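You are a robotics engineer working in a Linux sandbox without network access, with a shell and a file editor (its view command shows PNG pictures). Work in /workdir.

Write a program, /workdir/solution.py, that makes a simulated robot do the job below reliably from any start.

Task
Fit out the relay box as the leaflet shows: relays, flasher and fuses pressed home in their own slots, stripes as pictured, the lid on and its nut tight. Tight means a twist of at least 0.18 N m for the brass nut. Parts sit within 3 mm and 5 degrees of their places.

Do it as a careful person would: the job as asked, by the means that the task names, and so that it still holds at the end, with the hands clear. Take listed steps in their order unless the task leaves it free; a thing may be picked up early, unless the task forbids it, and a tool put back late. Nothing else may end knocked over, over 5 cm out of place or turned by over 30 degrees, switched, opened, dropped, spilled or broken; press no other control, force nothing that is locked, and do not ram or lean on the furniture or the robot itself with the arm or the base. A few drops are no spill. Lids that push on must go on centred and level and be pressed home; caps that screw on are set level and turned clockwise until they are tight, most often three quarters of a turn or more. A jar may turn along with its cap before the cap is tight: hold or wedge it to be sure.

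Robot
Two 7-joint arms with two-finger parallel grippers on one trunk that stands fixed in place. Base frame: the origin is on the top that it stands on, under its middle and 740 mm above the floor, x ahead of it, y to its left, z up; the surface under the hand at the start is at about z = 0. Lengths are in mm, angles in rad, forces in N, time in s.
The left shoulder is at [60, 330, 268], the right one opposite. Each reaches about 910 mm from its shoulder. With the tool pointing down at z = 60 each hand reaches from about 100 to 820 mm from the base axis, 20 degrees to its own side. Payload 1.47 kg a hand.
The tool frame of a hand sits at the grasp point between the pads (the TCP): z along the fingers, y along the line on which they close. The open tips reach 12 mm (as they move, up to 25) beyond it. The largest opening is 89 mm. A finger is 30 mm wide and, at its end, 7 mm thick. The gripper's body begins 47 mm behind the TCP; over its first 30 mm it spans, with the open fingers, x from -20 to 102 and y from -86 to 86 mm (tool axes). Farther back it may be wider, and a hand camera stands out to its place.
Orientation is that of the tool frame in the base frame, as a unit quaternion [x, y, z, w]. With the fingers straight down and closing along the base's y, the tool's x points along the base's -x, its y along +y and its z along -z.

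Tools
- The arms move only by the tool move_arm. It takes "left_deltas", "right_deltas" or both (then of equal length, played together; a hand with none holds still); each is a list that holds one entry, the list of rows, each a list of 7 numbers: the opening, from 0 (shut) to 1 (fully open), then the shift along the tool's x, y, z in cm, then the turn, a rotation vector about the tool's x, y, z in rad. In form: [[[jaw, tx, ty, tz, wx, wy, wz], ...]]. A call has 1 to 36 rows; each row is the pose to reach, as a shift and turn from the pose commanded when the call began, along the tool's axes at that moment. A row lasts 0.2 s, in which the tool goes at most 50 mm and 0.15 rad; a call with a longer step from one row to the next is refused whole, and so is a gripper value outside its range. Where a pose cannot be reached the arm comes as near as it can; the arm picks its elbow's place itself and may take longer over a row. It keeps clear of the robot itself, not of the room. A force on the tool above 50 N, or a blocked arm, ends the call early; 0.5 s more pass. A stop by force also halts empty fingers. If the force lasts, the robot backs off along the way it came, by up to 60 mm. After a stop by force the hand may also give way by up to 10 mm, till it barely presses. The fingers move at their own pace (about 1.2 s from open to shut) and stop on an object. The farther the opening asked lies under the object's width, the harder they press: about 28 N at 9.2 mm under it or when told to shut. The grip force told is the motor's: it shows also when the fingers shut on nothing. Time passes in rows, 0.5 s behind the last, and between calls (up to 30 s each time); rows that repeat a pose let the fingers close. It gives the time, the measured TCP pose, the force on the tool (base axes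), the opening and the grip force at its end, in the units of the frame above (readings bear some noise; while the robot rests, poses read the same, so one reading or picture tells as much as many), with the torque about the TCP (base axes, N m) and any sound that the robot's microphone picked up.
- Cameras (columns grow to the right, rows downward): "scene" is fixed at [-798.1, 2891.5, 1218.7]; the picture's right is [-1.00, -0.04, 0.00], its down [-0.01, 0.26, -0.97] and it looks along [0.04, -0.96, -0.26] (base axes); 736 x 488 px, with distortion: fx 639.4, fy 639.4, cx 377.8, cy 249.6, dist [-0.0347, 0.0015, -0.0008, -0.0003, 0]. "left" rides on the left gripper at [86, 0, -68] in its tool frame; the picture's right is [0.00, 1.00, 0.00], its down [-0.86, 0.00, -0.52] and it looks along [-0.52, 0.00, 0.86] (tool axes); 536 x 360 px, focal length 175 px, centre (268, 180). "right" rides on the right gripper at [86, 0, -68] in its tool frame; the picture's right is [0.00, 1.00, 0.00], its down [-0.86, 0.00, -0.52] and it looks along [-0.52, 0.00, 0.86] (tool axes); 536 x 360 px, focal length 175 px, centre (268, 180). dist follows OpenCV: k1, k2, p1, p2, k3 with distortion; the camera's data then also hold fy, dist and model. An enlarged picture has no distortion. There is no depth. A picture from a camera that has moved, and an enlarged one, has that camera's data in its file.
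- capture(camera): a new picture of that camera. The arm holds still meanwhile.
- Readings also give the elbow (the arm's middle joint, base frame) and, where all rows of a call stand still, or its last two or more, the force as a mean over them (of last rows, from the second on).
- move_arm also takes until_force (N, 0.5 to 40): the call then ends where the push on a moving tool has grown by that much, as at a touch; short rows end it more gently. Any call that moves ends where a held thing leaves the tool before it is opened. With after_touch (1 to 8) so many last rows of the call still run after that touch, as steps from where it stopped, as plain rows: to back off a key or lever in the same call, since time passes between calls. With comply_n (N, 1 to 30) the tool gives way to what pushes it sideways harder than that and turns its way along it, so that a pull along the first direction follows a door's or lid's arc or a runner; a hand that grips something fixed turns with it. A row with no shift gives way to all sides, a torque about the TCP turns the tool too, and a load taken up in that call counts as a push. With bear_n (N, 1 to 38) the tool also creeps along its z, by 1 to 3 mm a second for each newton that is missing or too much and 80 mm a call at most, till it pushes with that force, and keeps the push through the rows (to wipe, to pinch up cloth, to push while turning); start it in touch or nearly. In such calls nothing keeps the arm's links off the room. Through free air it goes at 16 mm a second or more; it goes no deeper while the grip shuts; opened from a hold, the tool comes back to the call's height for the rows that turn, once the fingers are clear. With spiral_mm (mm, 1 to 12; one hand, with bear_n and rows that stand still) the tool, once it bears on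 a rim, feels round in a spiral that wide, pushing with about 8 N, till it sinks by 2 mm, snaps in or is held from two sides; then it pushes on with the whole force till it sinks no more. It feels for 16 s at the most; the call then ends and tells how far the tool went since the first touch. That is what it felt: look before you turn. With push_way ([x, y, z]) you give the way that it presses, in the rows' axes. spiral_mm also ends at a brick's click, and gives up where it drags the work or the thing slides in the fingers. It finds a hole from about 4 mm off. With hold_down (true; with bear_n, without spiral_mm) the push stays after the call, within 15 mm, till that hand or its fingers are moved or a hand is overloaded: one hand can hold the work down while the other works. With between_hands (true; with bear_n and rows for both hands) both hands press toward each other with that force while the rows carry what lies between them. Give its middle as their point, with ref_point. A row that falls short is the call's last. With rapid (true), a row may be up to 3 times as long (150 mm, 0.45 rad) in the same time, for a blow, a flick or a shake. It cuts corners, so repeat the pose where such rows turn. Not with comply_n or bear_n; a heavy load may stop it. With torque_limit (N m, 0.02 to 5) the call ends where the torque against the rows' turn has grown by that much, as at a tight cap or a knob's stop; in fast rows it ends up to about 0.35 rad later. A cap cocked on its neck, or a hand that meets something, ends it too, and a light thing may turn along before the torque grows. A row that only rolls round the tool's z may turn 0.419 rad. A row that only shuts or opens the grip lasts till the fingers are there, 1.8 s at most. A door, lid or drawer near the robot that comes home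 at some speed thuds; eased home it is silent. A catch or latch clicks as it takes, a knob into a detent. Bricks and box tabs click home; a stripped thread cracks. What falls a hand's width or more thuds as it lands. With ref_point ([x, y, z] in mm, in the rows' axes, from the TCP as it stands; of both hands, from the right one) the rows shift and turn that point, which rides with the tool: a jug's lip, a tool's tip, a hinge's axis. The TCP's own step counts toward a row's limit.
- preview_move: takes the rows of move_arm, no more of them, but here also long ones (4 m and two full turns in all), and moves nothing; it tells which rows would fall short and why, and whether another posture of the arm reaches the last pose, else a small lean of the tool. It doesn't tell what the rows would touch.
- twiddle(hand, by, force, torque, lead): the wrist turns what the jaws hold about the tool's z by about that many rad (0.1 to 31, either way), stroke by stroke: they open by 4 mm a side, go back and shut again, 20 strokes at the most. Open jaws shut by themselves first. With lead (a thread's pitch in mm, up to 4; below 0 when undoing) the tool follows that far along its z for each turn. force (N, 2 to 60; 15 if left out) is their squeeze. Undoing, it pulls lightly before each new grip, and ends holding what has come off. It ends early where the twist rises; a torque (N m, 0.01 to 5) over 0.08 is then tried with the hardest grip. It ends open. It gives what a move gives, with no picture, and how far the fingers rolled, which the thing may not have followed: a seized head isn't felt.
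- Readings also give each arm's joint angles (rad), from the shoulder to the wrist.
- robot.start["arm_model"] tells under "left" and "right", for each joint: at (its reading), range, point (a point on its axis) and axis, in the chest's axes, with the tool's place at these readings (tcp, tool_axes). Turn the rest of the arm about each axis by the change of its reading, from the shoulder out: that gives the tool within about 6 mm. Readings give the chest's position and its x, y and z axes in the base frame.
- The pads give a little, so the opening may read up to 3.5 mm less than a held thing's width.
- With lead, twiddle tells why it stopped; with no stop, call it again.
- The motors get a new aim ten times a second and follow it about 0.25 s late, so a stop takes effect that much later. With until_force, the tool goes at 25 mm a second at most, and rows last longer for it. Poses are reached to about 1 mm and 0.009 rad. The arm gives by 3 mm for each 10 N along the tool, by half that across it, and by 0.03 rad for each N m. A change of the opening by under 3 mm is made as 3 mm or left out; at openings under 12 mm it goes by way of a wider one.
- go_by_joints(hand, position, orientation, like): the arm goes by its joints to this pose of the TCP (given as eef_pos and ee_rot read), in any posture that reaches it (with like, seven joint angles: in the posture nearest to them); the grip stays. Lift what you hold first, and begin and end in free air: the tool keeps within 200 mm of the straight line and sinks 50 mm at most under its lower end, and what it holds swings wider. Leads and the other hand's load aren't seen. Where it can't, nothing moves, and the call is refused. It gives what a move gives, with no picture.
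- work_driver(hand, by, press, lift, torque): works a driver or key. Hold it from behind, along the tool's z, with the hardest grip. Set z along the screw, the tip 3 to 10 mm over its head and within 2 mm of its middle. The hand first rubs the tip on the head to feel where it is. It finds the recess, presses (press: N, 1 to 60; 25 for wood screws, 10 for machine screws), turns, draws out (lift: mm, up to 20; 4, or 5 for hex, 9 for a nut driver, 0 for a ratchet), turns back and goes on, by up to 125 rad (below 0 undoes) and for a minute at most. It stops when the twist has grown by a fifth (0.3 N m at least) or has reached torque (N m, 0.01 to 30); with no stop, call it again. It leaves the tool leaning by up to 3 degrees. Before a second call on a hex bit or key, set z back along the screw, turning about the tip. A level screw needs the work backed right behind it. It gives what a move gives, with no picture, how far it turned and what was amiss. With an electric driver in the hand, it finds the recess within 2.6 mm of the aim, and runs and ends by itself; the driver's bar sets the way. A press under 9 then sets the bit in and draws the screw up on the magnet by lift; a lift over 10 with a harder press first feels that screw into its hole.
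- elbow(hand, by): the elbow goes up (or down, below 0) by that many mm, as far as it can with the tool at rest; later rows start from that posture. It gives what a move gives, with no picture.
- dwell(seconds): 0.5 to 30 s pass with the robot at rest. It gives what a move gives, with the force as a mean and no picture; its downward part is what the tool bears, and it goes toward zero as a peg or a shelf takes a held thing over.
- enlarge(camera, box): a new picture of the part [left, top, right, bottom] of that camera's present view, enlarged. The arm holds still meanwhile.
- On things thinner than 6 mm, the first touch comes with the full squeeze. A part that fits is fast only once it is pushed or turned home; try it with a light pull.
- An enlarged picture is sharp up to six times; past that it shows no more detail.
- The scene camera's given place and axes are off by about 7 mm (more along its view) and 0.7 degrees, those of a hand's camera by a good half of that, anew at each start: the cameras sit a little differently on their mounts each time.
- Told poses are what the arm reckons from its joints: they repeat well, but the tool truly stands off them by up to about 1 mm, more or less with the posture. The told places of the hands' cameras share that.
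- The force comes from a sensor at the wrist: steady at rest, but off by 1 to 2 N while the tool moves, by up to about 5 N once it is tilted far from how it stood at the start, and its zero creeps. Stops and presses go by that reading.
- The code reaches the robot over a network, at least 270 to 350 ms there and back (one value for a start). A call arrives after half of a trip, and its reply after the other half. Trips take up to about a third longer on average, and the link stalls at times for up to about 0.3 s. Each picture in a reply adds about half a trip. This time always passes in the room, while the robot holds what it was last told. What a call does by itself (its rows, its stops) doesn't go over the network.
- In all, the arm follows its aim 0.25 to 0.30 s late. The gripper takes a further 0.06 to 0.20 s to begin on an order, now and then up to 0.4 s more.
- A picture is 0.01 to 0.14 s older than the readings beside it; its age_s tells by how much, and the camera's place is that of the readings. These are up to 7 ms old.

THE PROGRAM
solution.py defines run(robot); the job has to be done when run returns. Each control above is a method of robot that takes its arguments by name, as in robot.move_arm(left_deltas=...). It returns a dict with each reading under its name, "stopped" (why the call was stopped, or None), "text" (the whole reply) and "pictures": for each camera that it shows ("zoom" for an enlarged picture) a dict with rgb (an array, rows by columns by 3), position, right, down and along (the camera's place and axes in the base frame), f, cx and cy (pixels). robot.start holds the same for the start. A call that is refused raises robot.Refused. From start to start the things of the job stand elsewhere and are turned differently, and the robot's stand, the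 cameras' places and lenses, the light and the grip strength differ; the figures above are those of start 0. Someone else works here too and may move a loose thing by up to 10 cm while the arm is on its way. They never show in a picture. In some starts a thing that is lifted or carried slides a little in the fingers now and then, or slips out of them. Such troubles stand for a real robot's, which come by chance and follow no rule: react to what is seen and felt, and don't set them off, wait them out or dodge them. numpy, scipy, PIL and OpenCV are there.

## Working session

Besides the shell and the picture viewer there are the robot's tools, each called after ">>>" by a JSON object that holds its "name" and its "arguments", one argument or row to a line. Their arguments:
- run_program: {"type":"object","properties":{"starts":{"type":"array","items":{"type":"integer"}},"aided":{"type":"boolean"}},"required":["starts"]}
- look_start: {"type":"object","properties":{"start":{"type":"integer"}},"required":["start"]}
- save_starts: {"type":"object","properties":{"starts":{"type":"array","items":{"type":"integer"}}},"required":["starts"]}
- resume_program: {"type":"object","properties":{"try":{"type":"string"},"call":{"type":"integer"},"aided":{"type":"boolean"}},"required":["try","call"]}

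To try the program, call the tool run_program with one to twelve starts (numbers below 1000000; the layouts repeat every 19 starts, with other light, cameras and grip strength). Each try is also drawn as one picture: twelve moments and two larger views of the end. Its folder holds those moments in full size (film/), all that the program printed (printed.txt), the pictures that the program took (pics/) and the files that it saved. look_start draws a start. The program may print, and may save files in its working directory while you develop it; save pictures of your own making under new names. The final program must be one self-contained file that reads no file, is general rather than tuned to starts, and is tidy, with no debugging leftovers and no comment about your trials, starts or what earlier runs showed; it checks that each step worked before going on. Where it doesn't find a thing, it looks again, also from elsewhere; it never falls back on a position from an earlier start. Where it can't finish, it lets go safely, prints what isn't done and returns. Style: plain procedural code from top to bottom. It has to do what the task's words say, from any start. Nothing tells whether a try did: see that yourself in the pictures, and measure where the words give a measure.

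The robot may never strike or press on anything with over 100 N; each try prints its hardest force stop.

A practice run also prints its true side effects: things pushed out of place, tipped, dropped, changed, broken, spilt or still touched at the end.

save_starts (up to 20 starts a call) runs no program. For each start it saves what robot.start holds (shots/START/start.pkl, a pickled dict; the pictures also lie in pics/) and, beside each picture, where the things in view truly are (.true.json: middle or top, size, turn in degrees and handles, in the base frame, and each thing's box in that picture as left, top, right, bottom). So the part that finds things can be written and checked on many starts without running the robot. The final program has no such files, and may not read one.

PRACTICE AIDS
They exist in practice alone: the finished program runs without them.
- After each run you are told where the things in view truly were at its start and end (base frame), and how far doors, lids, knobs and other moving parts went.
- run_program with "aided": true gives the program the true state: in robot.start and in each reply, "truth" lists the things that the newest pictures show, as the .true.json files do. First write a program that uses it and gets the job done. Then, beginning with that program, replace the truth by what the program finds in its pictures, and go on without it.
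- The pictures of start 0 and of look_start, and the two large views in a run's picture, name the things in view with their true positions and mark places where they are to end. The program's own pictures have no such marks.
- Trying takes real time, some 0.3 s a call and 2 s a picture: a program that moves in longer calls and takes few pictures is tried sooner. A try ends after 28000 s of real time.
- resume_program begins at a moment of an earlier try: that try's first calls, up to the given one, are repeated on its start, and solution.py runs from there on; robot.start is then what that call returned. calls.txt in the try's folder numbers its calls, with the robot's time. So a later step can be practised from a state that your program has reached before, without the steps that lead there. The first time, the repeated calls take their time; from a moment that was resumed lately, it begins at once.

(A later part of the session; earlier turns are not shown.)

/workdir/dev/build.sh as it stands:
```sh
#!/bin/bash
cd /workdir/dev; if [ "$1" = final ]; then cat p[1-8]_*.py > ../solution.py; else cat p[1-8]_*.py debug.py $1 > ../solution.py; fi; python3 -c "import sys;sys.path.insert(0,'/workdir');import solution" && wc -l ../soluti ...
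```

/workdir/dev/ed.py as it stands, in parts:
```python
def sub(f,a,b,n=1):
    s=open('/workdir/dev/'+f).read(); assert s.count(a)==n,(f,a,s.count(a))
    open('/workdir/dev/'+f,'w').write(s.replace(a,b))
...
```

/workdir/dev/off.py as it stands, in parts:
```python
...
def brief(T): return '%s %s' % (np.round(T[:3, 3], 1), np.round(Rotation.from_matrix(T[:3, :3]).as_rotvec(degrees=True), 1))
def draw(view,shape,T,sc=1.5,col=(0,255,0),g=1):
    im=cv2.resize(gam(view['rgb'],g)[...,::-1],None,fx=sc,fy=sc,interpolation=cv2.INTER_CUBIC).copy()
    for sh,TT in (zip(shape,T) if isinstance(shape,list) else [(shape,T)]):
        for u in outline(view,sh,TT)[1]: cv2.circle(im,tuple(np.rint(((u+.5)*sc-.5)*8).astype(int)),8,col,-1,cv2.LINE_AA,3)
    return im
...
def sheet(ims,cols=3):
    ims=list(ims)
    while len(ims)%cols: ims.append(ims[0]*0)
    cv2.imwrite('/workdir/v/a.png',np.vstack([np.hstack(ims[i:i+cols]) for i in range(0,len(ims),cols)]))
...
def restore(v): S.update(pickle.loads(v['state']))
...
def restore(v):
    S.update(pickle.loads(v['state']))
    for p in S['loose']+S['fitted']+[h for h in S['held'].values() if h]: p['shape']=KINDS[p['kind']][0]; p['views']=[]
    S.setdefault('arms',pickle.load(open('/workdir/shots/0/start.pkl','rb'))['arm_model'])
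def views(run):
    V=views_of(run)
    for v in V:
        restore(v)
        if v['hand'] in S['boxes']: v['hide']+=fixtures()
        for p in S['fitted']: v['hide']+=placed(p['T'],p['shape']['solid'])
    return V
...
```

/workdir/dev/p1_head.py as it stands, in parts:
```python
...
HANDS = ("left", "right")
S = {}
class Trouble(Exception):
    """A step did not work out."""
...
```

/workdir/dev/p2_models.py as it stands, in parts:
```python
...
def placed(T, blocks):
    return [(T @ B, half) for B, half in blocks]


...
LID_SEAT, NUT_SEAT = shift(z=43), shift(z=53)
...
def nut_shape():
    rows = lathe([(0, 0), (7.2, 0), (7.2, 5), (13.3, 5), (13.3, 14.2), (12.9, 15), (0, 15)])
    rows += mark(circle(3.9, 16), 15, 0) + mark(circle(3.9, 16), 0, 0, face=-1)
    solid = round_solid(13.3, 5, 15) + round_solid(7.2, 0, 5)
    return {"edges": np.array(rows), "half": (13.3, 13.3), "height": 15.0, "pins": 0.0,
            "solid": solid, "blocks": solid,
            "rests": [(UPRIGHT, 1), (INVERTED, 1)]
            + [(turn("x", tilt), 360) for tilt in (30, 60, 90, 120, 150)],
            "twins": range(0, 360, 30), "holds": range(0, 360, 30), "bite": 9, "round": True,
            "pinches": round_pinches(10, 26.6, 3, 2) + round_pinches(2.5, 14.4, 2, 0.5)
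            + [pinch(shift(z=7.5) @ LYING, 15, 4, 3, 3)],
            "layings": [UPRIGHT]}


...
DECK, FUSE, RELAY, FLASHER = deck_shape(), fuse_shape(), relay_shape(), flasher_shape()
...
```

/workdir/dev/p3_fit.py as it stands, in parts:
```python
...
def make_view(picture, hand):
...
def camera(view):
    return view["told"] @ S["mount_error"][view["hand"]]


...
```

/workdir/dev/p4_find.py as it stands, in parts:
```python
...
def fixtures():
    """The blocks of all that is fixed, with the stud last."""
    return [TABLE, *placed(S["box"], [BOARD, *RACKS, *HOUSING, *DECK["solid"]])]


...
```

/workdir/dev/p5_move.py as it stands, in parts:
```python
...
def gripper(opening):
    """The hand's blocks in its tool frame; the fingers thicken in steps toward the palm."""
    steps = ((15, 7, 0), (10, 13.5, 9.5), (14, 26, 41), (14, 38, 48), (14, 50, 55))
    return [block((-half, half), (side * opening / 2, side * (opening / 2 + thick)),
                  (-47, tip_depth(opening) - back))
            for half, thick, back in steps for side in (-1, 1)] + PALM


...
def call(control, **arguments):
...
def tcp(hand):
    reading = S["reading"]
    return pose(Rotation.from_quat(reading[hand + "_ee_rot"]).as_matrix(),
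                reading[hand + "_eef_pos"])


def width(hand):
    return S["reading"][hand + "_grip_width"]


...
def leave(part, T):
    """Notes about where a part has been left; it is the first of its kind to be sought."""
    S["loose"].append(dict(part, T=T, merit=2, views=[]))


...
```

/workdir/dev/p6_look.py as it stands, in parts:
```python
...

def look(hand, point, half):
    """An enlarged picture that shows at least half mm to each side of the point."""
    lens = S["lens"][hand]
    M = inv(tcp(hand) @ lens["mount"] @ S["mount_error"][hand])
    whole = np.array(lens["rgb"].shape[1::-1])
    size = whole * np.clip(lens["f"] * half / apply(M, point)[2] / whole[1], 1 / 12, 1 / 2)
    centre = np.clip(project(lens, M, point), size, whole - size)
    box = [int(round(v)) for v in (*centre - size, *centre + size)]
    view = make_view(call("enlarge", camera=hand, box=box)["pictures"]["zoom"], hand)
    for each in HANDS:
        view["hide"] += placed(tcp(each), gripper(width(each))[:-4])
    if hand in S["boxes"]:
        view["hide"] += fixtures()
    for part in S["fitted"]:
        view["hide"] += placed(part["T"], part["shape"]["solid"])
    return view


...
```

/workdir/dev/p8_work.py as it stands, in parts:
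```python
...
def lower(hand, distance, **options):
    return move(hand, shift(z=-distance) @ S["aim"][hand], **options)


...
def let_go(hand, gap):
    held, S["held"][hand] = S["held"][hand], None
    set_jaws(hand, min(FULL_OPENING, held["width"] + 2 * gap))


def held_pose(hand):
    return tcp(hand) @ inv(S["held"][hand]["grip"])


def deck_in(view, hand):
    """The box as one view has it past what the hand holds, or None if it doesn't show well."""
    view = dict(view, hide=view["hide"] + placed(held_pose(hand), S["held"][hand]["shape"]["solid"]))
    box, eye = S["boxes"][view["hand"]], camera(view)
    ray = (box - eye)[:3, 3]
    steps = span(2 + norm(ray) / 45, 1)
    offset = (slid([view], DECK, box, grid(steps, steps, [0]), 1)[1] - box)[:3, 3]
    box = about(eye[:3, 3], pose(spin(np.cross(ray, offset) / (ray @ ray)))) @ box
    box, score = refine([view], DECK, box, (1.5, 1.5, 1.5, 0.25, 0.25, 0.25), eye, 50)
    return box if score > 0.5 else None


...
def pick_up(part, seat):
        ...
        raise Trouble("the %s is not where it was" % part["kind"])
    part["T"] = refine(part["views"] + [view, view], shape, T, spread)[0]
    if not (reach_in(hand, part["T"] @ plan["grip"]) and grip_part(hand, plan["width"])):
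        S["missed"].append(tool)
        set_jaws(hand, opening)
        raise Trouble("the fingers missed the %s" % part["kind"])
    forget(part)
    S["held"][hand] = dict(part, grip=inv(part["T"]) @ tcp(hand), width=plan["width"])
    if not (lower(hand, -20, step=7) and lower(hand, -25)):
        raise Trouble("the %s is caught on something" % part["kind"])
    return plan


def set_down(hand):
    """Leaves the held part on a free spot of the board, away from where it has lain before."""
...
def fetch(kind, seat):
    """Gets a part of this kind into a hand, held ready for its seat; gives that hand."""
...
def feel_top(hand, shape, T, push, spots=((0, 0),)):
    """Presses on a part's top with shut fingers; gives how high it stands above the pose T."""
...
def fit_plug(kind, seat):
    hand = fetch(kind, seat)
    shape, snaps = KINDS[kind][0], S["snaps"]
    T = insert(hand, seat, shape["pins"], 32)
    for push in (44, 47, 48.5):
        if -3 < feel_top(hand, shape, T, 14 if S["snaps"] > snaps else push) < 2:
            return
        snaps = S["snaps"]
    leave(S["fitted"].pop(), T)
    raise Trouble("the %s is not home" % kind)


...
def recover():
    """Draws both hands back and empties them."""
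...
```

```bash
cd /workdir && cat dev/off.py dev/t8.py; ls runs | tail -20; du -sh runs; df -h /workdir | tail -1
```

```text
import sys,pickle,time,glob;sys.path.insert(0,'/workdir/dev')
from rect import load,rect,gam
for f in sorted(glob.glob('/workdir/dev/p[0-9]_*.py')): exec(open(f).read())
np.set_printoptions(precision=2, suppress=True, linewidth=170)
def brief(T): return '%s %s' % (np.round(T[:3, 3], 1), np.round(Rotation.from_matrix(T[:3, :3]).as_rotvec(degrees=True), 1))
def draw(view,shape,T,sc=1.5,col=(0,255,0),g=1):
    im=cv2.resize(gam(view['rgb'],g)[...,::-1],None,fx=sc,fy=sc,interpolation=cv2.INTER_CUBIC).copy()
    for sh,TT in (zip(shape,T) if isinstance(shape,list) else [(shape,T)]):
        for u in outline(view,sh,TT)[1]: cv2.circle(im,tuple(np.rint(((u+.5)*sc-.5)*8).astype(int)),8,col,-1,cv2.LINE_AA,3)
    return im
def crop(view,shape,T,half=28,size=400,g=.7,dots=True):
    M=inv(camera(view));c=apply(T,(0,0,(shape['height']-shape['pins']*(shape is not LID))/2));u=project(view,M,c);sc=size/2/(half*view['f']/apply(M,c)[2])
    A=np.array([[sc,0,size/2-sc*u[0]],[0,sc,size/2-sc*u[1]]])
    im=cv2.warpAffine(gam(view['rgb'],g)[...,::-1].copy(),A,(size,size),flags=cv2.INTER_CUBIC)
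    if dots:
        for p in outline(view,shape,T)[1]: cv2.circle(im,tuple(np.rint((A@[*p,1])*8).astype(int)),8,(0,255,0),-1,cv2.LINE_AA,3)
    return im
def sheet(ims,cols=3):
    ims=list(ims)
    while len(ims)%cols: ims.append(ims[0]*0)
    cv2.imwrite('/workdir/v/a.png',np.vstack([np.hstack(ims[i:i+cols]) for i in range(0,len(ims),cols)]))
def views_of(run):
    L=load(run)
    V=[dict(make_view(p,p['hand']),name=p['name'],truth=p['truth'],tcp=p['tcp'],width=p['width'],state=p.get('state')) for p in L]
    for v in V: v['hide']=[b for h in HANDS for b in placed(v['tcp'][h],gripper(v['width'][h])[:-4])]
    return V
def restore(v): S.update(pickle.loads(v['state']))
def setup(run,quiet=False):
    S['mount_error']={h:np.eye(4) for h in HANDS};S['white']={}
    V=views_of(run)
    c=[t for p in V for t in p['truth'] if t['name']=='relay box'][0]['centre']
    for h in HANDS:
        t=time.time()
        B=calibrate(h,[v for v in V if v['hand']==h and v['name'][:4] in ('deck','surv')],shift(c[0],c[1],58))
        X=S['mount_error'][h]
        if not quiet: print(run,h,X[:3,3],np.degrees(rotvec(X)),'box',B[:3,3]-[c[0],c[1],58],round(heading(B),2),round(time.time()-t,1))
    return V,B
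def restore(v):
    S.update(pickle.loads(v['state']))
    for p in S['loose']+S['fitted']+[h for h in S['held'].values() if h]: p['shape']=KINDS[p['kind']][0]; p['views']=[]
    S.setdefault('arms',pickle.load(open('/workdir/shots/0/start.pkl','rb'))['arm_model'])
def views(run):
    V=views_of(run)
    for v in V:
        restore(v)
        if v['hand'] in S['boxes']: v['hide']+=fixtures()
        for p in S['fitted']: v['hide']+=placed(p['T'],p['shape']['solid'])
    return V
def partstr(p): return '%s %s z%s m%.2f' % (p['kind'], np.round(place_of(p)), np.round(p['T'][:3, 2], 2), p['merit'])
exec(open('/workdir/dev/off.py').read())
# replays measure_grip on logged pictures (old logs: own deck picture only at hover)
_r=refine
def refine(*a,**k):
    r=_r(*a,**k); SC.append(r[1]); return r
for run in sys.argv[2:]:
  V=views(run); n=0; E=[]
  for i,v in enumerate(V[:-1]):
    if v['name']=='measure_grip' and V[i+1]['name']=='measure_grip' and v['hand']!=V[i+1]['hand'] and V[i-1]['name']!='measure_grip':
        n+=1
        if n%int(sys.argv[1]): continue
        restore(v); h=v['hand']; SC=[]; Q=[V[i-1] if V[i-1]['name']=='hover' else v,v,V[i+1]]
        look=lambda *a: Q.pop(0)
        G=S['held'][h]['grip']; t=time.time()
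        try: box,_=measure_grip(h)
        except Trouble as e: print(i,e); continue
        sh=S['held'][h]['shape']; T=held_pose(h); c=apply(T,(0,0,(sh['height']-sh['pins'])/2))
        tb=[q['centre'] for q in v['truth']+V[i+1]['truth'] if q['name']=='relay box']
        err=[tcp(h)[:3,:3].T@(q['centre']-c) for q in v['truth']+V[i+1]['truth'] if norm(q['centre']-c)<16][:1]
        print(i,h[0],V[i-1]['name'][:4],S['held'][h]['kind'][:6],'box',(box-S['boxes'][h])[:3,3].round(1),'sc',np.round(SC[:2],2),round(max(SC[2:]),2),'err',*np.round(err,1),'mid',apply(inv(S['held'][h]['grip']),middle(sh,np.eye(4))).round(1),'%.1fs'%(time.time()-t))
        for u in V[i-1:i+2]: u['cache'].clear()
011_start29
011_start30
011_start31
011_start34
011_start36
012_start24
013_start24
014_start24
015_start21
015_start22
015_start24
015_start25
015_start26
015_start27
015_start28
015_start29
015_start30
015_start31
015_start34
015_start36
2.1G	runs
/dev/vda        252G  3.8G   78G   5% /
```

```bash
cd /workdir && cat > dev/x3.py <<'EOF'

PLUGS = [PLUGS[0], PLUGS[4]]
def fit_lid(kind, seat):
    for k in range(4):
        try:
            recover()
            set_down(fetch("nut", NUT_SEAT))
        except Trouble as e:
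            pass
def fit_nut(kind, seat):
    pass
EOF
dev/build.sh x3.py
```

```text
1802 ../solution.py
```

>>> {"name": "run_program", "arguments": {
  "starts": [34],
  "aided": true
}}

```text
start 34: the program ran to its end; ended at 487 s after 270 calls; force stops 0; side effects: none; picture: runs/016_start34/film.png
truly, at the start (base frame, mm): clear lid middle [393.0, -252.0, 43.0], turned 96.0 degrees; blade fuse middle [313.0, 239.0, 17.0], turned 45.0 degrees; blade fuse middle [320.0, 335.0, 17.0], turned -52.0 degrees; blade fuse middle [282.0, 289.0, 17.0], turned 146.0 degrees; blade fuse middle [458.0, 341.0, 11.0], turned 0.0 degrees; blade fuse middle [406.0, 314.0, 17.0], turned 156.0 degrees; blade fuse middle [274.0, 372.0, 17.0], turned 85.0 degrees; lamp relay middle [362.0, 325.0, 38.0], turned -90.0 degrees; lamp relay middle [362.0, 157.0, 38.0], turned 0.0 degrees; horn relay middle [362.0, 269.0, 38.0], turned -180.0 degrees; flasher can middle [362.0, 213.0, 41.0], turned -90.0 degrees; brass nut middle [231.0, -36.0, 20.0], turned -172.0 degrees; wiring leaflet middle [584.0, -56.0, 133.0], turned -91.0 degrees; relay box middle [347.0, 0.0, 69.0], turned -90.0 degrees; disc sander plug middle [800.0, 142.0, 200.0], turned 180.0 degrees; wiring board middle [312.0, 0.0, 15.0], turned -90.0 degrees
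truly, at the end (base frame, mm): clear lid middle [393.0, -252.0, 43.0], turned 96.0 degrees; blade fuse middle [326.0, 72.0, 63.0], turned 90.0 degrees; blade fuse middle [320.0, 335.0, 17.0], turned -53.0 degrees; blade fuse middle [282.0, 289.0, 17.0], turned 148.0 degrees; blade fuse middle [458.0, 341.0, 11.0], turned 0.0 degrees; blade fuse middle [406.0, 314.0, 17.0], turned 159.0 degrees; blade fuse middle [274.0, 372.0, 17.0], turned 85.0 degrees; lamp relay middle [376.0, 69.0, 66.0], turned -90.0 degrees; lamp relay middle [362.0, 157.0, 38.0], turned 0.0 degrees; horn relay middle [362.0, 269.0, 38.0], turned 180.0 degrees; flasher can middle [362.0, 213.0, 41.0], turned -90.0 degrees; brass nut middle [206.0, -150.0, 20.0], turned 105.0 degrees; red tape gun middle [315.0, -475.0, 29.0], turned 0.0 degrees; ignition coil box middle [302.0, 475.0, 28.0], turned -84.0 degrees; brake cylinder middle [202.0, 470.0, 23.0], turned -102.0 degrees
The relay box is fitted out.
```

```bash
cd /workdir; grep -n '\*\|grip \|deck \|go_by\|preview' runs/016_start34/notes.txt | sed -e 's/  */ /g' | cut -c1-210
```

```text
4:[4 #3] *box [350. 0. 58.] [0. 0. 0.]
9:[15 #9] go_by_joints l [319.9 520.4 339.8] l0 c-150 F [-0.5, -0.1, 0.0] w 15.5 g 0.0 q -0.4 -0.5 -0.2 2.2 -0.1 1.5 -0.0 {'hand': 'left', 'position': [320.0, 520.0, 340.0], 'like': [-0.35, -0.55, -0.15, 2.2, -
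18:[33 #21] *calibrate right [346.6 1.2 58. ] [0. 0. 0.2] [ 1. 4.1 -0. ] [0.2 0.1 0. ]
30:[62 #37] *calibrate left [346.9 -1. 58. ] [ 0. 0. -0.3] [ 0.1 0.8 -3.1] [0.2 0.2 0.4]
31:[62 #37] *leaflet [488.4 -52.7 0.9] [-0.1 -0. -0.7] 0.7757142535088939
37:[65 #43] *survey left ((55, 230, 370), 25, 17) 28.4s 
58:[111 #53] *survey right ((55, 230, 370), 25, 17) 15.6s 
72:[111 #53] *STEP black relay [29. 69. 0.]
93:[140 #61] *examine black relay [363. 323. 43.] -> black relay [362. 324. 43.] z[-0. -0. 1.] m0.95 15.0s
100:[165 #68] *picked black relay l fit cost 0.2 w28 gap4.5 [362.2 324.1 68.4] l0 c180
103:[168 #71] deck l [-0.6 0.1 -0.4] [ 0. 0. -0.] 0.89
106:[168 #73] deck r [-1.4 -0.2 -0.4] [-0.1 0.2 0. ] 0.92
107:[168 #73] grip err [ 0.6 -0.7 -0.5] mid [-0.16 0.48 0.27] rot [-0.25 0.06 0.25] score [0.78 0.78 0.78 0.78]
110:[173 #75] deck l [-0.5 0.2 -0.5] [0.1 0.1 0. ] 0.89
113:[173 #77] deck r [-1.4 -0.2 -0.4] [-0.1 0.2 -0. ] 0.91
114:[173 #77] grip err [ 0. -1. -0.8] mid [ 0.08 0.28 -0.13] rot [-0.12 -0.12 0.1 ] score [0.78 0.78 0.78 0.78]
115:[173 #77] hover [-0.5 0.2 -0.5] [0.1 0.1 0. ] deck 0.78
133:[193 #92] *inserted snaps 1
144:[206 #102] *top 1.3 snaps 1
145:[206 #102] *STEP green fuse [-22. 72.5 0. ]
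158:[216 #109] *examine green fuse [312. 231. 16.] -> green fuse [312. 232. 16.] z[-0.31 -0.95 -0. ] m0.89 7.1s
165:[235 #116] *picked green fuse l lay cost 3.4 w34 gap4.5 [309.8 239. 37.5] l0 c162
172:[253 #125] go_by_joints l [320.6 519.3 339.6] l0 c-150 F [0.1, 0.3, -0.2] w 15.1 g 0.1 q -0.4 -0.5 -0.2 2.2 -0.1 1.5 0.0 {'hand': 'left', 'position': [320.0, 520.0, 340.0], 'like': [-0.35, -0.55, -0.15, 2.2
178:[259 #130] *examine green fuse [198. 24. 17.] -> green fuse [199. 24. 16.] z[-0.87 -0.5 -0. ] m0.94 1.0s
185:[273 #137] *picked green fuse l pass cost 2.2 w29 gap4.5 [214.4 32.6 37.5] l0 c30
188:[277 #140] deck l [ 0.7 -0.6 0.5] [-0. -0.3 0.1] 0.96
191:[277 #142] deck r [-1.3 0. -0.6] [-0. 0.2 -0. ] 0.90
192:[277 #142] grip err [-0.3 -0.2 -1.3] mid [0.22 0.09 0.59] rot [0.05 0.6 0.06] score [0.81 0.83 0.47 0.81]
203:[300 #155] deck r [0.4 0.1 0.7] [-0. 0.1 -0. ] 0.90
206:[300 #157] deck l [-1.6 0.2 -0.7] [ 0. 0. -0.] 0.77
207:[300 #157] grip err [0.1 1. 0.3] mid [-0.87 -0.94 1.71] rot [ 0.11 -0.07 -0.17] score [0.62 0.62 0.63 0.62]
210:[304 #159] deck r [0. 0.3 0.5] [-0. 0.1 -0. ] 0.89
213:[304 #161] deck l [-1.6 0.7 -0.4] [ 0.1 0.1 -0. ] 0.76
214:[304 #161] grip err [ 0.1 1.1 -0.1] mid [ 0.17 -0.57 0.15] rot [-0. 0.34 0.1 ] score [0.79 0.79 0.78 0.78]
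215:[304 #161] hover [0.1 0.4 0.5] [-0. 0.1 -0. ] deck 0.78
233:[325 #176] *inserted snaps 2
244:[338 #186] *top -0.0 snaps 2
245:[338 #186] *STEP lid [ 0. 0. 43.]
248:[345 #190] go_by_joints r [ 320.4 -520.1 340. ] l0 c150 F [0.0, 0.7, 0.2] w 14.8 g 0.1 q -0.4 -0.5 -0.2 2.2 -0.1 1.5 -0.0 {'hand': 'right', 'position': [320.0, -520.0, 340.0], 'like': [-0.35, -0.55, -0.15, 
256:[351 #195] *examine nut [231. -37. 20.] -> nut [231. -37. 20.] z[-0. -0. 1.] m0.76 3.9s
263:[368 #202] *picked nut l fit cost 0.1 w27 gap4.5 [230.7 -36.7 42.7] l0 c87
278:[393 #217] *examine nut [208. 30. 20.] -> nut [208. 29. 19.] z[-0. -0. 1.] m0.79 2.5s
285:[408 #224] *TROUBLE in pick_up the nut slipped out of the fingers
293:[419 #232] *examine nut [209. 29. 21.] -> nut [208. 29. 19.] z[-0. -0. 1.] m0.82 1.7s
300:[431 #239] *picked nut l fit cost 0.1 w27 gap4.5 [208.1 28.5 42.4] l0 c116
308:[451 #249] go_by_joints l [320.3 520.6 340.5] l0 c-150 F [0.0, 0.4, -0.3] w 14.8 g 0.1 q -0.4 -0.5 -0.2 2.2 -0.1 1.5 -0.0 {'hand': 'left', 'position': [320.0, 520.0, 340.0], 'like': [-0.35, -0.55, -0.15, 2.
315:[457 #254] *examine nut [ 206. -150. 20.] -> nut [ 206. -148. 19.] z[-0. 0. 1.] m0.78 2.8s
322:[471 #261] *picked nut r fit cost 0.1 w27 gap4.5 [ 206.1 -147.9 42.7] l0 c-108
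328:[481 #267] *STEP nut [ 0. 0. 53.]
331:[486 #270] *END 279 MB cpu 89
```

```bash
cd /workdir && sed -n '257,306p' runs/016_start34/notes.txt | sed -e 's/  */ /g' | cut -c1-220; cat runs/016_start34/printed.txt
```

```text
[359 #197] mv6 l [231.1 -37.1 98.3] l0 c88 F [0.3, 0.7, -0.4] w 35.3 g 0.1 q 0.3 0.0 0.9 2.5 -0.0 0.7 -0.5 
[359 #198] pic 46 l pick_up
[363 #199] mv12 l [231.1 -36.7 42.5] l0 c88 F [0.1, 0.5, -0.1] w 35.3 g 0.0 q 0.3 0.2 0.8 2.5 -0.3 0.5 -0.3 {'until_force': 6}
[365 #200] mv1 l [231.1 -36.6 42.6] l0 c88 F [-0.2, 0.8, -0.3] w 26.3 g 27.7 q 0.3 0.2 0.8 2.5 -0.3 0.5 -0.3 
[366 #201] mv3 l [231.4 -37.1 62.8] l0 c88 F [-0.1, 0.5, -0.3] w 26.3 g 28.3 q 0.3 0.1 0.8 2.5 -0.2 0.6 -0.4 
[368 #202] mv1 l [231.6 -37.8 87.9] l0 c88 F [0.2, 0.3, -0.8] w 26.3 g 27.9 q 0.3 0.0 0.9 2.5 -0.0 0.7 -0.4 
[368 #202] *picked nut l fit cost 0.1 w27 gap4.5 [230.7 -36.7 42.7] l0 c87
[372 #204] mv13 l [207.5 29.2 87.3] l0 c30 F [0.0, 0.7, -0.5] w 26.3 g 28.4 q 0.5 -0.2 0.7 2.7 0.2 0.6 -1.7 
[375 #205] mv12 l [208. 29.9 42. ] l0 c30 F [0.2, 1.0, 0.2] w 26.3 g 28.1 q 0.4 -0.1 0.7 2.7 0.1 0.5 -1.6 {'until_force': 4} stopped in row 12 (left hand): the force on the tool changed by as much as was asked; the comma
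[376 #206] mv1 l [208. 29.5 42.8] l0 c30 F [0.1, 0.7, -0.6] w 26.3 g 28.0 q 0.4 -0.1 0.7 2.7 0.1 0.5 -1.6 
[378 #207] mv1 l [208. 29.5 42.8] l0 c30 F [0.1, 0.7, -0.1] w 34.6 g 0.0 q 0.4 -0.1 0.7 2.7 0.1 0.5 -1.6 
[380 #208] mv2 l [208.2 29. 93.1] l0 c30 F [0.1, 0.7, -0.2] w 34.6 g 0.1 q 0.5 -0.3 0.7 2.7 0.2 0.7 -1.7 
[381 #209] mv2 l [207.9 28.7 143.1] l0 c30 F [0.1, 0.6, 0.4] w 34.6 g 0.0 q 0.5 -0.4 0.6 2.6 0.3 0.9 -1.7 
[386 #211] mv21 l [316.3 497.4 331.5] l0 c-158 F [0.1, 0.7, 0.1] w 15.5 g 0.2 q -0.7 -0.6 0.1 2.3 0.0 1.5 -0.3 
[388 #212] mv1 l [320.1 519.6 340.6] l0 c-150 F [0.1, 0.5, -0.1] w 15.5 g 0.0 q -0.7 -0.5 0.1 2.2 0.0 1.5 -0.1 
[391 #214] mv11 l [168.9 95.5 170.2] l1 c120 F [0.1, 0.7, -0.3] w 60.1 g 0.1 q 0.2 -1.0 0.8 2.8 0.7 1.3 -0.6 
[391 #215] pic 47 l close_views
[393 #216] mv2 l [213.3 20.8 171.9] l0 c120 F [-0.1, 0.9, 0.1] w 60.1 g 0.1 q -0.1 -0.8 1.1 2.5 0.7 1.2 -0.5 
[393 #217] pic 48 l close_views
[393 #217] locate nut [208. 29. 19.] z[-0. -0. 1.] m0.79 1.4s
[393 #217] locate yellow fuse [209. 23. 16.] z[-0.03 0.27 0.96] m0.19 0.8s
[393 #217] *examine nut [208. 30. 20.] -> nut [208. 29. 19.] z[-0. -0. 1.] m0.79 2.5s
[399 #219] mv8 l [209.2 29.3 97.8] l0 c164 F [0.3, 0.7, -0.2] w 36.0 g 0.1 q -0.2 -0.9 1.3 2.6 1.0 1.1 0.1 
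[399 #220] pic 49 l pick_up
[403 #221] mv12 l [208.2 28.6 42.6] l0 c164 F [0.0, 0.9, 0.0] w 36.0 g 0.0 q -0.3 -0.8 1.6 2.6 1.1 0.9 0.0 {'until_force': 6}
[405 #222] mv1 l [208.3 28.8 42.8] l0 c164 F [0.3, 1.1, 0.0] w 26.6 g 27.5 q -0.3 -0.8 1.6 2.6 1.1 0.9 0.0 
[406 #223] mv3 l [209.1 28.6 63.3] l0 c164 F [0.0, 0.7, -0.6] w 26.6 g 28.0 q -0.3 -0.8 1.5 2.6 1.1 1.0 0.1 
[408 #224] mv1 l [208.9 29.1 88.4] l0 c164 F [0.1, 0.7, -0.4] w 0.0 g 9.5 q -0.2 -0.8 1.4 2.6 1.0 1.0 0.1 stopped in row 1 (left hand): the held thing left the tool; the commanded pose is now the measured one
[408 #224] *TROUBLE in pick_up the nut slipped out of the fingers
[409 #225] mv2 l [208.4 29.3 138.9] l0 c164 F [0.0, 0.9, -0.3] w 0.0 g 22.4 q -0.1 -0.9 1.2 2.6 0.9 1.2 0.1 
[413 #227] mv13 l [320.7 520.5 340. ] l0 c-150 F [0.0, 0.6, -0.1] w 14.8 g 0.0 q -0.7 -0.5 0.1 2.2 0.0 1.5 -0.2 
[417 #229] mv11 l [171. 93.9 172.7] l0 c120 F [0.1, 0.6, -0.1] w 60.5 g 0.2 q 0.2 -1.1 0.8 2.7 0.7 1.3 -0.6 
[417 #230] pic 50 l close_views
[419 #231] mv2 l [214. 19.8 173.3] l0 c120 F [0.0, 0.8, -0.1] w 60.5 g 0.0 q -0.1 -0.8 1.1 2.5 0.7 1.2 -0.5 
[419 #232] pic 51 l close_views
[419 #232] locate nut [208. 29. 19.] z[-0. -0. 1.] m0.82 1.4s
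[419 #232] *examine nut [209. 29. 21.] -> nut [208. 29. 19.] z[-0. -0. 1.] m0.82 1.7s
[423 #234] mv3 l [208.2 28.7 97.7] l0 c116 F [0.0, 0.8, -0.1] w 35.3 g 0.0 q -0.1 -0.7 1.3 2.6 0.8 0.9 -0.6 
[423 #235] pic 52 l pick_up
[427 #236] mv12 l [208.2 28.8 42.4] l0 c116 F [-0.2, 0.5, -0.2] w 35.3 g 0.0 q -0.3 -0.6 1.6 2.7 0.9 0.7 -0.7 {'until_force': 6}
[429 #237] mv1 l [208.3 28.8 42.6] l0 c116 F [0.0, 0.7, 0.1] w 26.6 g 28.6 q -0.3 -0.6 1.6 2.7 0.9 0.7 -0.7 
[430 #238] mv3 l [208.2 29.1 62.3] l0 c116 F [-0.1, 0.7, -0.8] w 26.6 g 27.9 q -0.2 -0.6 1.4 2.7 0.9 0.8 -0.6 
[431 #239] mv1 l [208.1 28.4 88.2] l0 c116 F [0.2, 0.3, -0.9] w 26.6 g 27.6 q -0.1 -0.6 1.3 2.6 0.8 0.9 -0.6 
[431 #239] *picked nut l fit cost 0.1 w27 gap4.5 [208.1 28.5 42.4] l0 c116
[435 #241] mv10 l [ 206.6 -149.7 86.6] l0 c120 F [0.0, 1.0, -0.5] w 26.6 g 27.9 q -0.8 -0.8 1.9 2.0 0.9 1.0 -0.4 
[438 #242] mv12 l [ 206.3 -149.4 42.4] l0 c120 F [-0.4, 1.2, 0.3] w 26.6 g 28.5 q -0.8 -0.8 2.0 2.0 0.9 0.9 -0.4 {'until_force': 4} stopped in row 12 (left hand): the force on the tool changed by as much as was asked; th
[439 #243] mv1 l [ 206.1 -149.7 43.5] l0 c120 F [0.0, 0.8, -0.5] w 26.6 g 27.8 q -0.8 -0.8 2.0 2.0 0.9 0.9 -0.4 
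[441 #244] mv1 l [ 206.1 -149.7 43.4] l0 c120 F [-0.1, 0.7, -0.3] w 34.9 g 0.1 q -0.8 -0.8 2.0 2.0 0.9 0.9 -0.4 
[442 #245] mv2 l [ 206. -150. 93.5] l0 c120 F [-0.1, 0.6, -0.3] w 34.9 g 0.0 q -0.8 -0.7 1.9 2.0 0.8 1.0 -0.3 
[443 #246] mv2 l [ 206.1 -149.7 143.8] l0 c120 F [-0.5, 0.8, 0.0] w 34.9 g 0.1 q -0.7 -0.7 1.8 2.0 0.7 1.1 -0.3 
The relay box is fitted out.
```

```bash
cd /workdir && cat > dev/t12.py <<'EOF'
exec(open('/workdir/dev/off.py').read())
_r=refine
def refine(*a,**k):
    r=_r(*a,**k); SC.append(r); return r
V=views(sys.argv[1]); ims=[]
for i,v in enumerate(V[:-1]):
    if v['name']=='measure_grip' and V[i+1]['name']=='measure_grip' and v['hand']!=V[i+1]['hand'] and V[i+1]['hand']=='right':
        restore(v); SC=[]; deck_in(V[i+1],v['hand']); T,s=SC[-1]
        print(i+1,round(s,2),brief(inv(S['boxes']['right'])@T), np.round(S['reading']['right_joint angles'],1))
        if s<0.5 and len(ims)<4: ims.append(draw(V[i+1],DECK,T,1.5))
        V[i+1]['cache'].clear()
sheet(ims,2)
EOF
python3 dev/t12.py 015_start27 | head -30
```

```text
24 0.53 [-3.3 -3.6 -5.8] [-0.5  0.   0.3] [-0.2 -0.6 -0.3  2.2 -0.1  1.5  0.1]
27 0.34 [-3.1 -3.2 -6.1] [-0.6  0.   0.3] [-0.2 -0.6 -0.3  2.2 -0.1  1.5  0.1]
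30 0.28 [-3.  -3.1 -6.1] [-0.6  0.1  0.2] [-0.2 -0.6 -0.3  2.2 -0.1  1.5  0.1]
36 0.3 [-2.9 -3.  -6.3] [-0.6  0.   0.2] [-0.2 -0.6 -0.3  2.2 -0.1  1.5  0.1]
39 0.29 [-2.9 -3.1 -6.1] [-0.5  0.   0.2] [-0.2 -0.6 -0.3  2.2 -0.1  1.5  0.1]
45 0.43 [-3.1 -3.4 -5.9] [-0.5  0.   0.3] [-0.2 -0.6 -0.3  2.2 -0.1  1.5  0.1]
48 0.3 [-3.  -3.3 -6.1] [-0.5  0.   0.2] [-0.2 -0.6 -0.3  2.2 -0.1  1.5  0.1]
51 0.32 [-3.1 -3.3 -6.1] [-0.6  0.   0.3] [-0.2 -0.6 -0.3  2.2 -0.1  1.5  0.1]
54 0.31 [-3.  -3.2 -6.2] [-0.6  0.   0.2] [-0.2 -0.6 -0.3  2.2 -0.1  1.5  0.1]
60 0.23 [-2.8 -3.3 -6.3] [-0.6  0.   0.2] [-0.2 -0.6 -0.3  2.2 -0.1  1.5  0.1]
63 0.22 [-2.9 -3.2 -6.2] [-0.6  0.   0.2] [-0.2 -0.6 -0.3  2.2 -0.1  1.5  0.1]
66 0.22 [-2.9 -3.2 -6.2] [-0.6  0.   0.2] [-0.2 -0.6 -0.3  2.2 -0.1  1.5  0.1]
71 0.02 [-1.5 -3.6 -6.3] [-0.6  0.   0.1] [-0.2 -0.6 -0.3  2.2 -0.1  1.5  0.1]
83 0.51 [-4.9 -3.6 -5.5] [-0.6  0.3  0.1] [ 0.1 -0.6 -0.5  2.2 -0.3  1.5  0.2]
97 0.0 [ 0.5 -2.4 -4.3] [-0.4 -0.  -0. ] [ 0.5 -0.8 -0.7  2.2 -0.5  1.6  0.5]
108 0.01 [ 0.6 -2.2 -3.9] [-0.4 -0.  -0. ] [ 0.8 -1.  -0.8  2.1 -0.7  1.8  0.6]
114 0.0 [ 0.5 -2.1 -3.8] [-0.4 -0.  -0. ] [ 0.6 -0.9 -0.8  2.2 -0.6  1.7  0.5]
129 0.04 [ 2.9 -0.4 -0.9] [-0.1 -0.2 -0.2] [ 1.2 -1.4 -0.7  2.1 -0.9  2.2  1. ]
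144 0.79 [ 4.  -0.4 -0.7] [-0.1 -0.1 -0.4] [ 1.3 -1.5 -0.7  2.1 -1.   2.3  1.1]
169 0.29 [-1.1 -2.8 -4.8] [-0.4 -0.   0.1] [ 0.3 -0.7 -0.6  2.2 -0.4  1.6  0.3]
176 0.0 [-0.5 -2.4 -4.2] [-0.4  0.   0. ] [ 0.3 -0.7 -0.6  2.2 -0.4  1.5  0.3]
191 0.0 [-0.5 -2.4 -4.2] [-0.4  0.   0. ] [ 0.4 -0.8 -0.7  2.2 -0.4  1.6  0.4]
193 0.0 [-0.5 -2.4 -4.2] [-0.4  0.   0. ] [ 0.4 -0.8 -0.7  2.2 -0.4  1.6  0.4]
199 0.45 [ 3.7 -0.7 -0.8] [-0.1 -0.2 -0.3] [ 1.2 -1.4 -0.7  2.1 -0.9  2.2  1. ]
```

View /workdir/v/a.png

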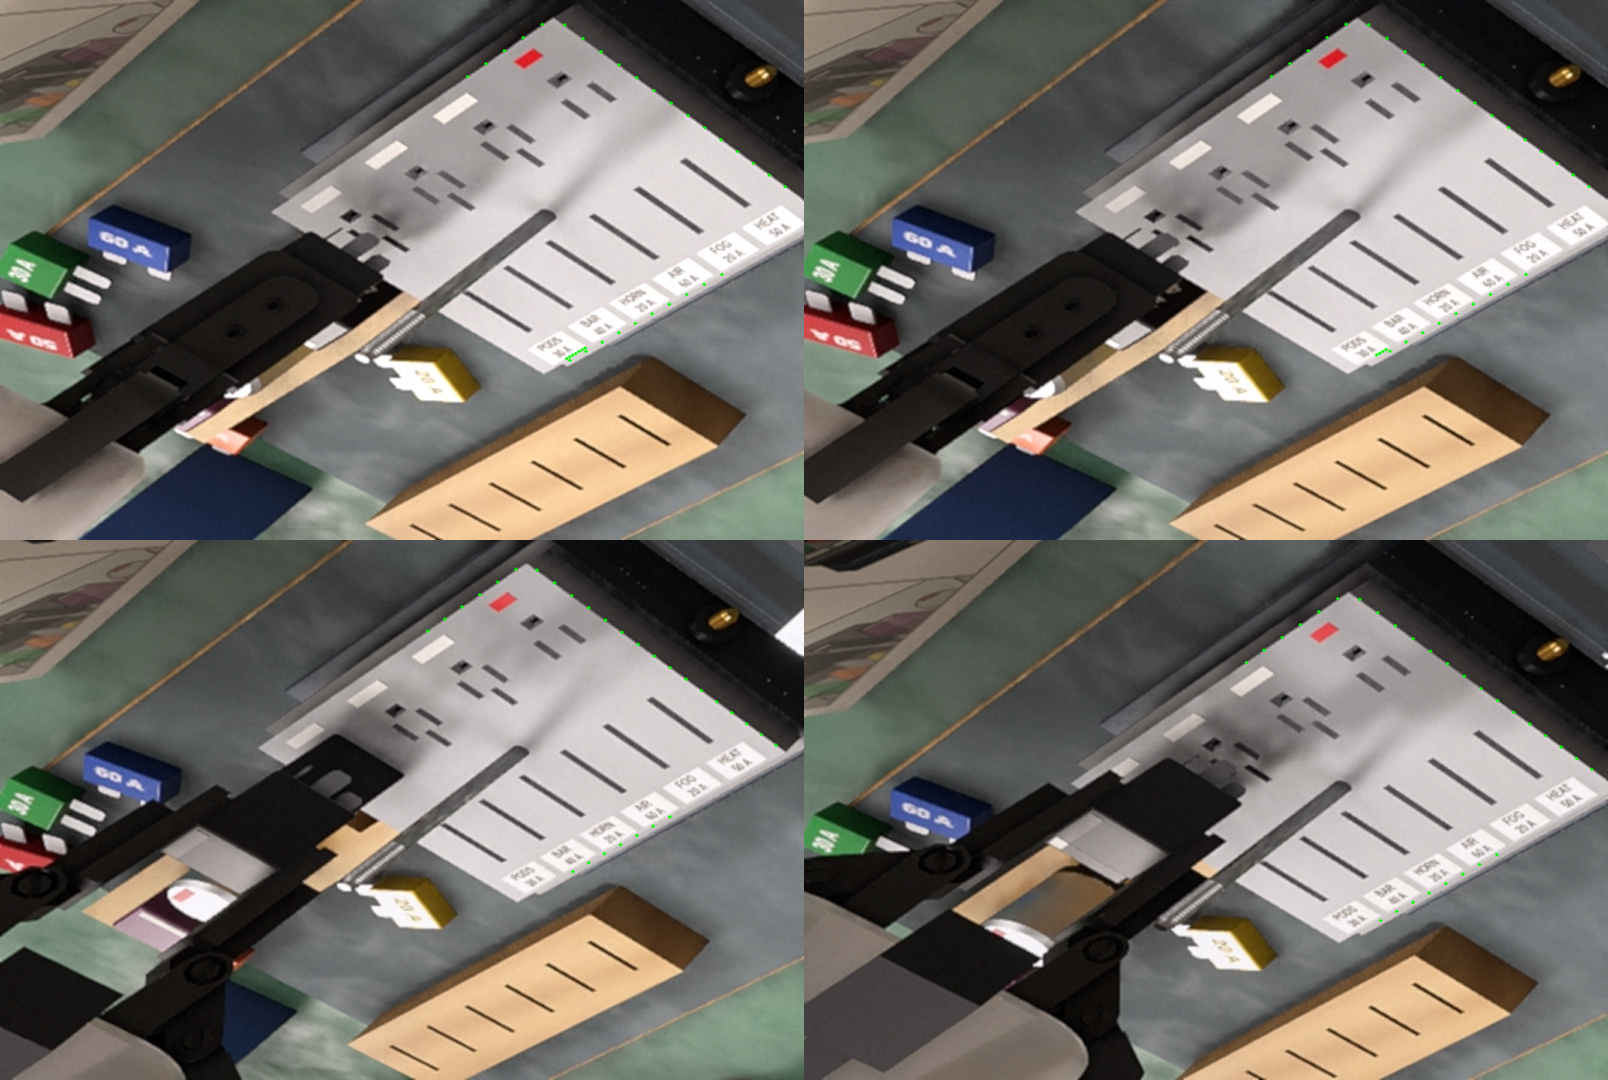

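```bash
cd /workdir && python3 - <<'EOF'
exec(open('dev/ed.py').read())
sub('p6_look.py','''    view = make_view(call("enlarge", camera=hand, box=box)["pictures"]["zoom"], hand)
    for each in HANDS:
        view["hide"] += placed(tcp(each), gripper(width(each))[:-4])
    if hand in S["boxes"]:
        view["hide"] += fixtures()
    for part in S["fitted"]:
        view["hide"] += placed(part["T"], part["shape"]["solid"])
    return view
''','''    view = make_view(call("enlarge", camera=hand, box=box)["pictures"]["zoom"], hand)
    return dict(view, hide=screens() + (fixtures() if hand in S["boxes"] else []))
''')
sub('p6_look.py','''def look(hand, point, half):''','''def screens():
    """The blocks of the hands and of the fitted parts, which may hide things from a camera."""
    blocks = [each for hand in HANDS for each in placed(tcp(hand), gripper(width(hand))[:-4])]
    for part in S["fitted"]:
        blocks += placed(part["T"], part["shape"]["solid"])
    return blocks


def look(hand, point, half):''')
sub('p8_work.py','''    view = dict(view, hide=view["hide"] + placed(held_pose(hand), S["held"][hand]["shape"]["solid"]))''','''    view = dict(view, hide=screens() + placed(held_pose(hand), S["held"][hand]["shape"]["solid"]))''')
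sub('p2_models.py','"holds": range(0, 360, 30), "bite": 9,','"holds": range(0, 360, 30), "bite": 12.5,')
EOF
cat dev/ed.py; python3 dev/t12.py 015_start27 | cut -c1-60 | head -30
```

```text
def sub(f,a,b,n=1):
    s=open('/workdir/dev/'+f).read(); assert s.count(a)==n,(f,a,s.count(a))
    open('/workdir/dev/'+f,'w').write(s.replace(a,b))
def between(f,a,b,new):
    s=open('/workdir/dev/'+f).read(); i=s.index(a); j=s.index(b,i) if b else len(s)
    open('/workdir/dev/'+f,'w').write(s[:i]+new+s[j:])
24 0.82 [-3.  -3.3 -5.7] [-0.5 -0.1  0.1] [-0.2 -0.6 -0.3  2
27 0.86 [-3.1 -3.6 -5.5] [-0.6 -0.1  0. ] [-0.2 -0.6 -0.3  2
30 0.87 [-3.1 -3.7 -5.5] [-0.6 -0.1  0. ] [-0.2 -0.6 -0.3  2
36 0.84 [-2.9 -3.7 -5.5] [-0.6 -0.   0. ] [-0.2 -0.6 -0.3  2
39 0.84 [-2.9 -3.7 -5.5] [-0.6 -0.   0. ] [-0.2 -0.6 -0.3  2
45 0.82 [-2.8 -3.7 -5.5] [-0.6 -0.   0. ] [-0.2 -0.6 -0.3  2
48 0.81 [-2.9 -3.6 -5.6] [-0.6  0.   0.1] [-0.2 -0.6 -0.3  2
51 0.8 [-2.9 -3.7 -5.6] [-0.6  0.   0.1] [-0.2 -0.6 -0.3  2.
54 0.83 [-2.9 -3.6 -5.6] [-0.6  0.1  0. ] [-0.2 -0.6 -0.3  2
60 0.8 [-2.8 -3.9 -5.6] [-0.6  0.1  0. ] [-0.2 -0.6 -0.3  2.
63 0.79 [-2.9 -3.4 -5.8] [-0.6  0.1  0.1] [-0.2 -0.6 -0.3  2
66 0.79 [-2.9 -3.4 -5.9] [-0.6  0.1  0.1] [-0.2 -0.6 -0.3  2
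71 0.8 [-2.5 -3.8 -5.7] [-0.6  0.2  0. ] [-0.2 -0.6 -0.3  2.
83 0.75 [-1.2 -3.2 -5.2] [-0.5  0.1 -0. ] [ 0.1 -0.6 -0.5  2
97 0.8 [-0.3 -2.8 -4.5] [-0.5  0.1 -0.1] [ 0.5 -0.8 -0.7  2.
108 0.73 [ 1.  -1.9 -3.7] [-0.4 -0.  -0.1] [ 0.8 -1.  -0.8  
114 0.72 [ 0.3 -2.1 -4.2] [-0.4  0.  -0.1] [ 0.6 -0.9 -0.8  
129 0.81 [ 3.2 -0.9 -1.2] [-0.2 -0.  -0.4] [ 1.2 -1.4 -0.7  
144 0.76 [ 4.1 -0.5 -0.6] [-0.1 -0.  -0.4] [ 1.3 -1.5 -0.7  
169 0.72 [-1.2 -3.5 -4.2] [-0.4 -0.2  0. ] [ 0.3 -0.7 -0.6  
176 0.71 [-1.  -3.2 -4.9] [-0.5  0.2 -0.1] [ 0.3 -0.7 -0.6  
191 0.7 [-0.6 -2.9 -4.4] [-0.5  0.2 -0.1] [ 0.4 -0.8 -0.7  2
193 0.66 [-0.5 -2.6 -4.4] [-0.5  0.1 -0.1] [ 0.4 -0.8 -0.7  
199 0.7 [ 3.7 -0.8 -1.2] [-0.2  0.  -0.4] [ 1.2 -1.4 -0.7  2Traceback (most recent call last):
  File "/workdir/dev/t12.py", line 12, in <module>
    sheet(ims,2)
    ~~~~~^^^^^^^
  File "<string>", line 21, in sheet
    return _nx.concatenate(arrs, 0, dtype=dtype, casting=casting)
           ~~~~~~~~~~~~~~~^^^^^^^^^^^^^^^^^^^^^^^^^^^^^^^^^^^^^^^
ValueError: need at least one array to concatenate
```

```bash
cd /workdir && python3 - <<'EOF'
exec(open('dev/ed.py').read())
sub('p8_work.py','''    if not (lower(hand, -20, step=7) and lower(hand, -25)):
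        raise Trouble("the %s is caught on something" % part["kind"])
''','''    if not (lower(hand, -20, step=7) and lower(hand, -25)):
        leave(part, held_pose(hand))
        let_go(hand, plan["gap"])
        raise Trouble("the %s is caught on something" % part["kind"])
''')
sub('p8_work.py','''    for push in (44, 47, 48.5):
        if -3 < feel_top(hand, shape, T, 14 if S["snaps"] > snaps else push) < 2:
            return
        snaps = S["snaps"]
''','''    for push in (44, 47, 48.5):
        height = feel_top(hand, shape, T, 14 if S["snaps"] > snaps else push)
        if -3 < height < (2.7 if S["snaps"] > snaps else 2):
            return
        snaps = S["snaps"]
''')
EOF
dev/build.sh
```

```text
1796 ../solution.py
```

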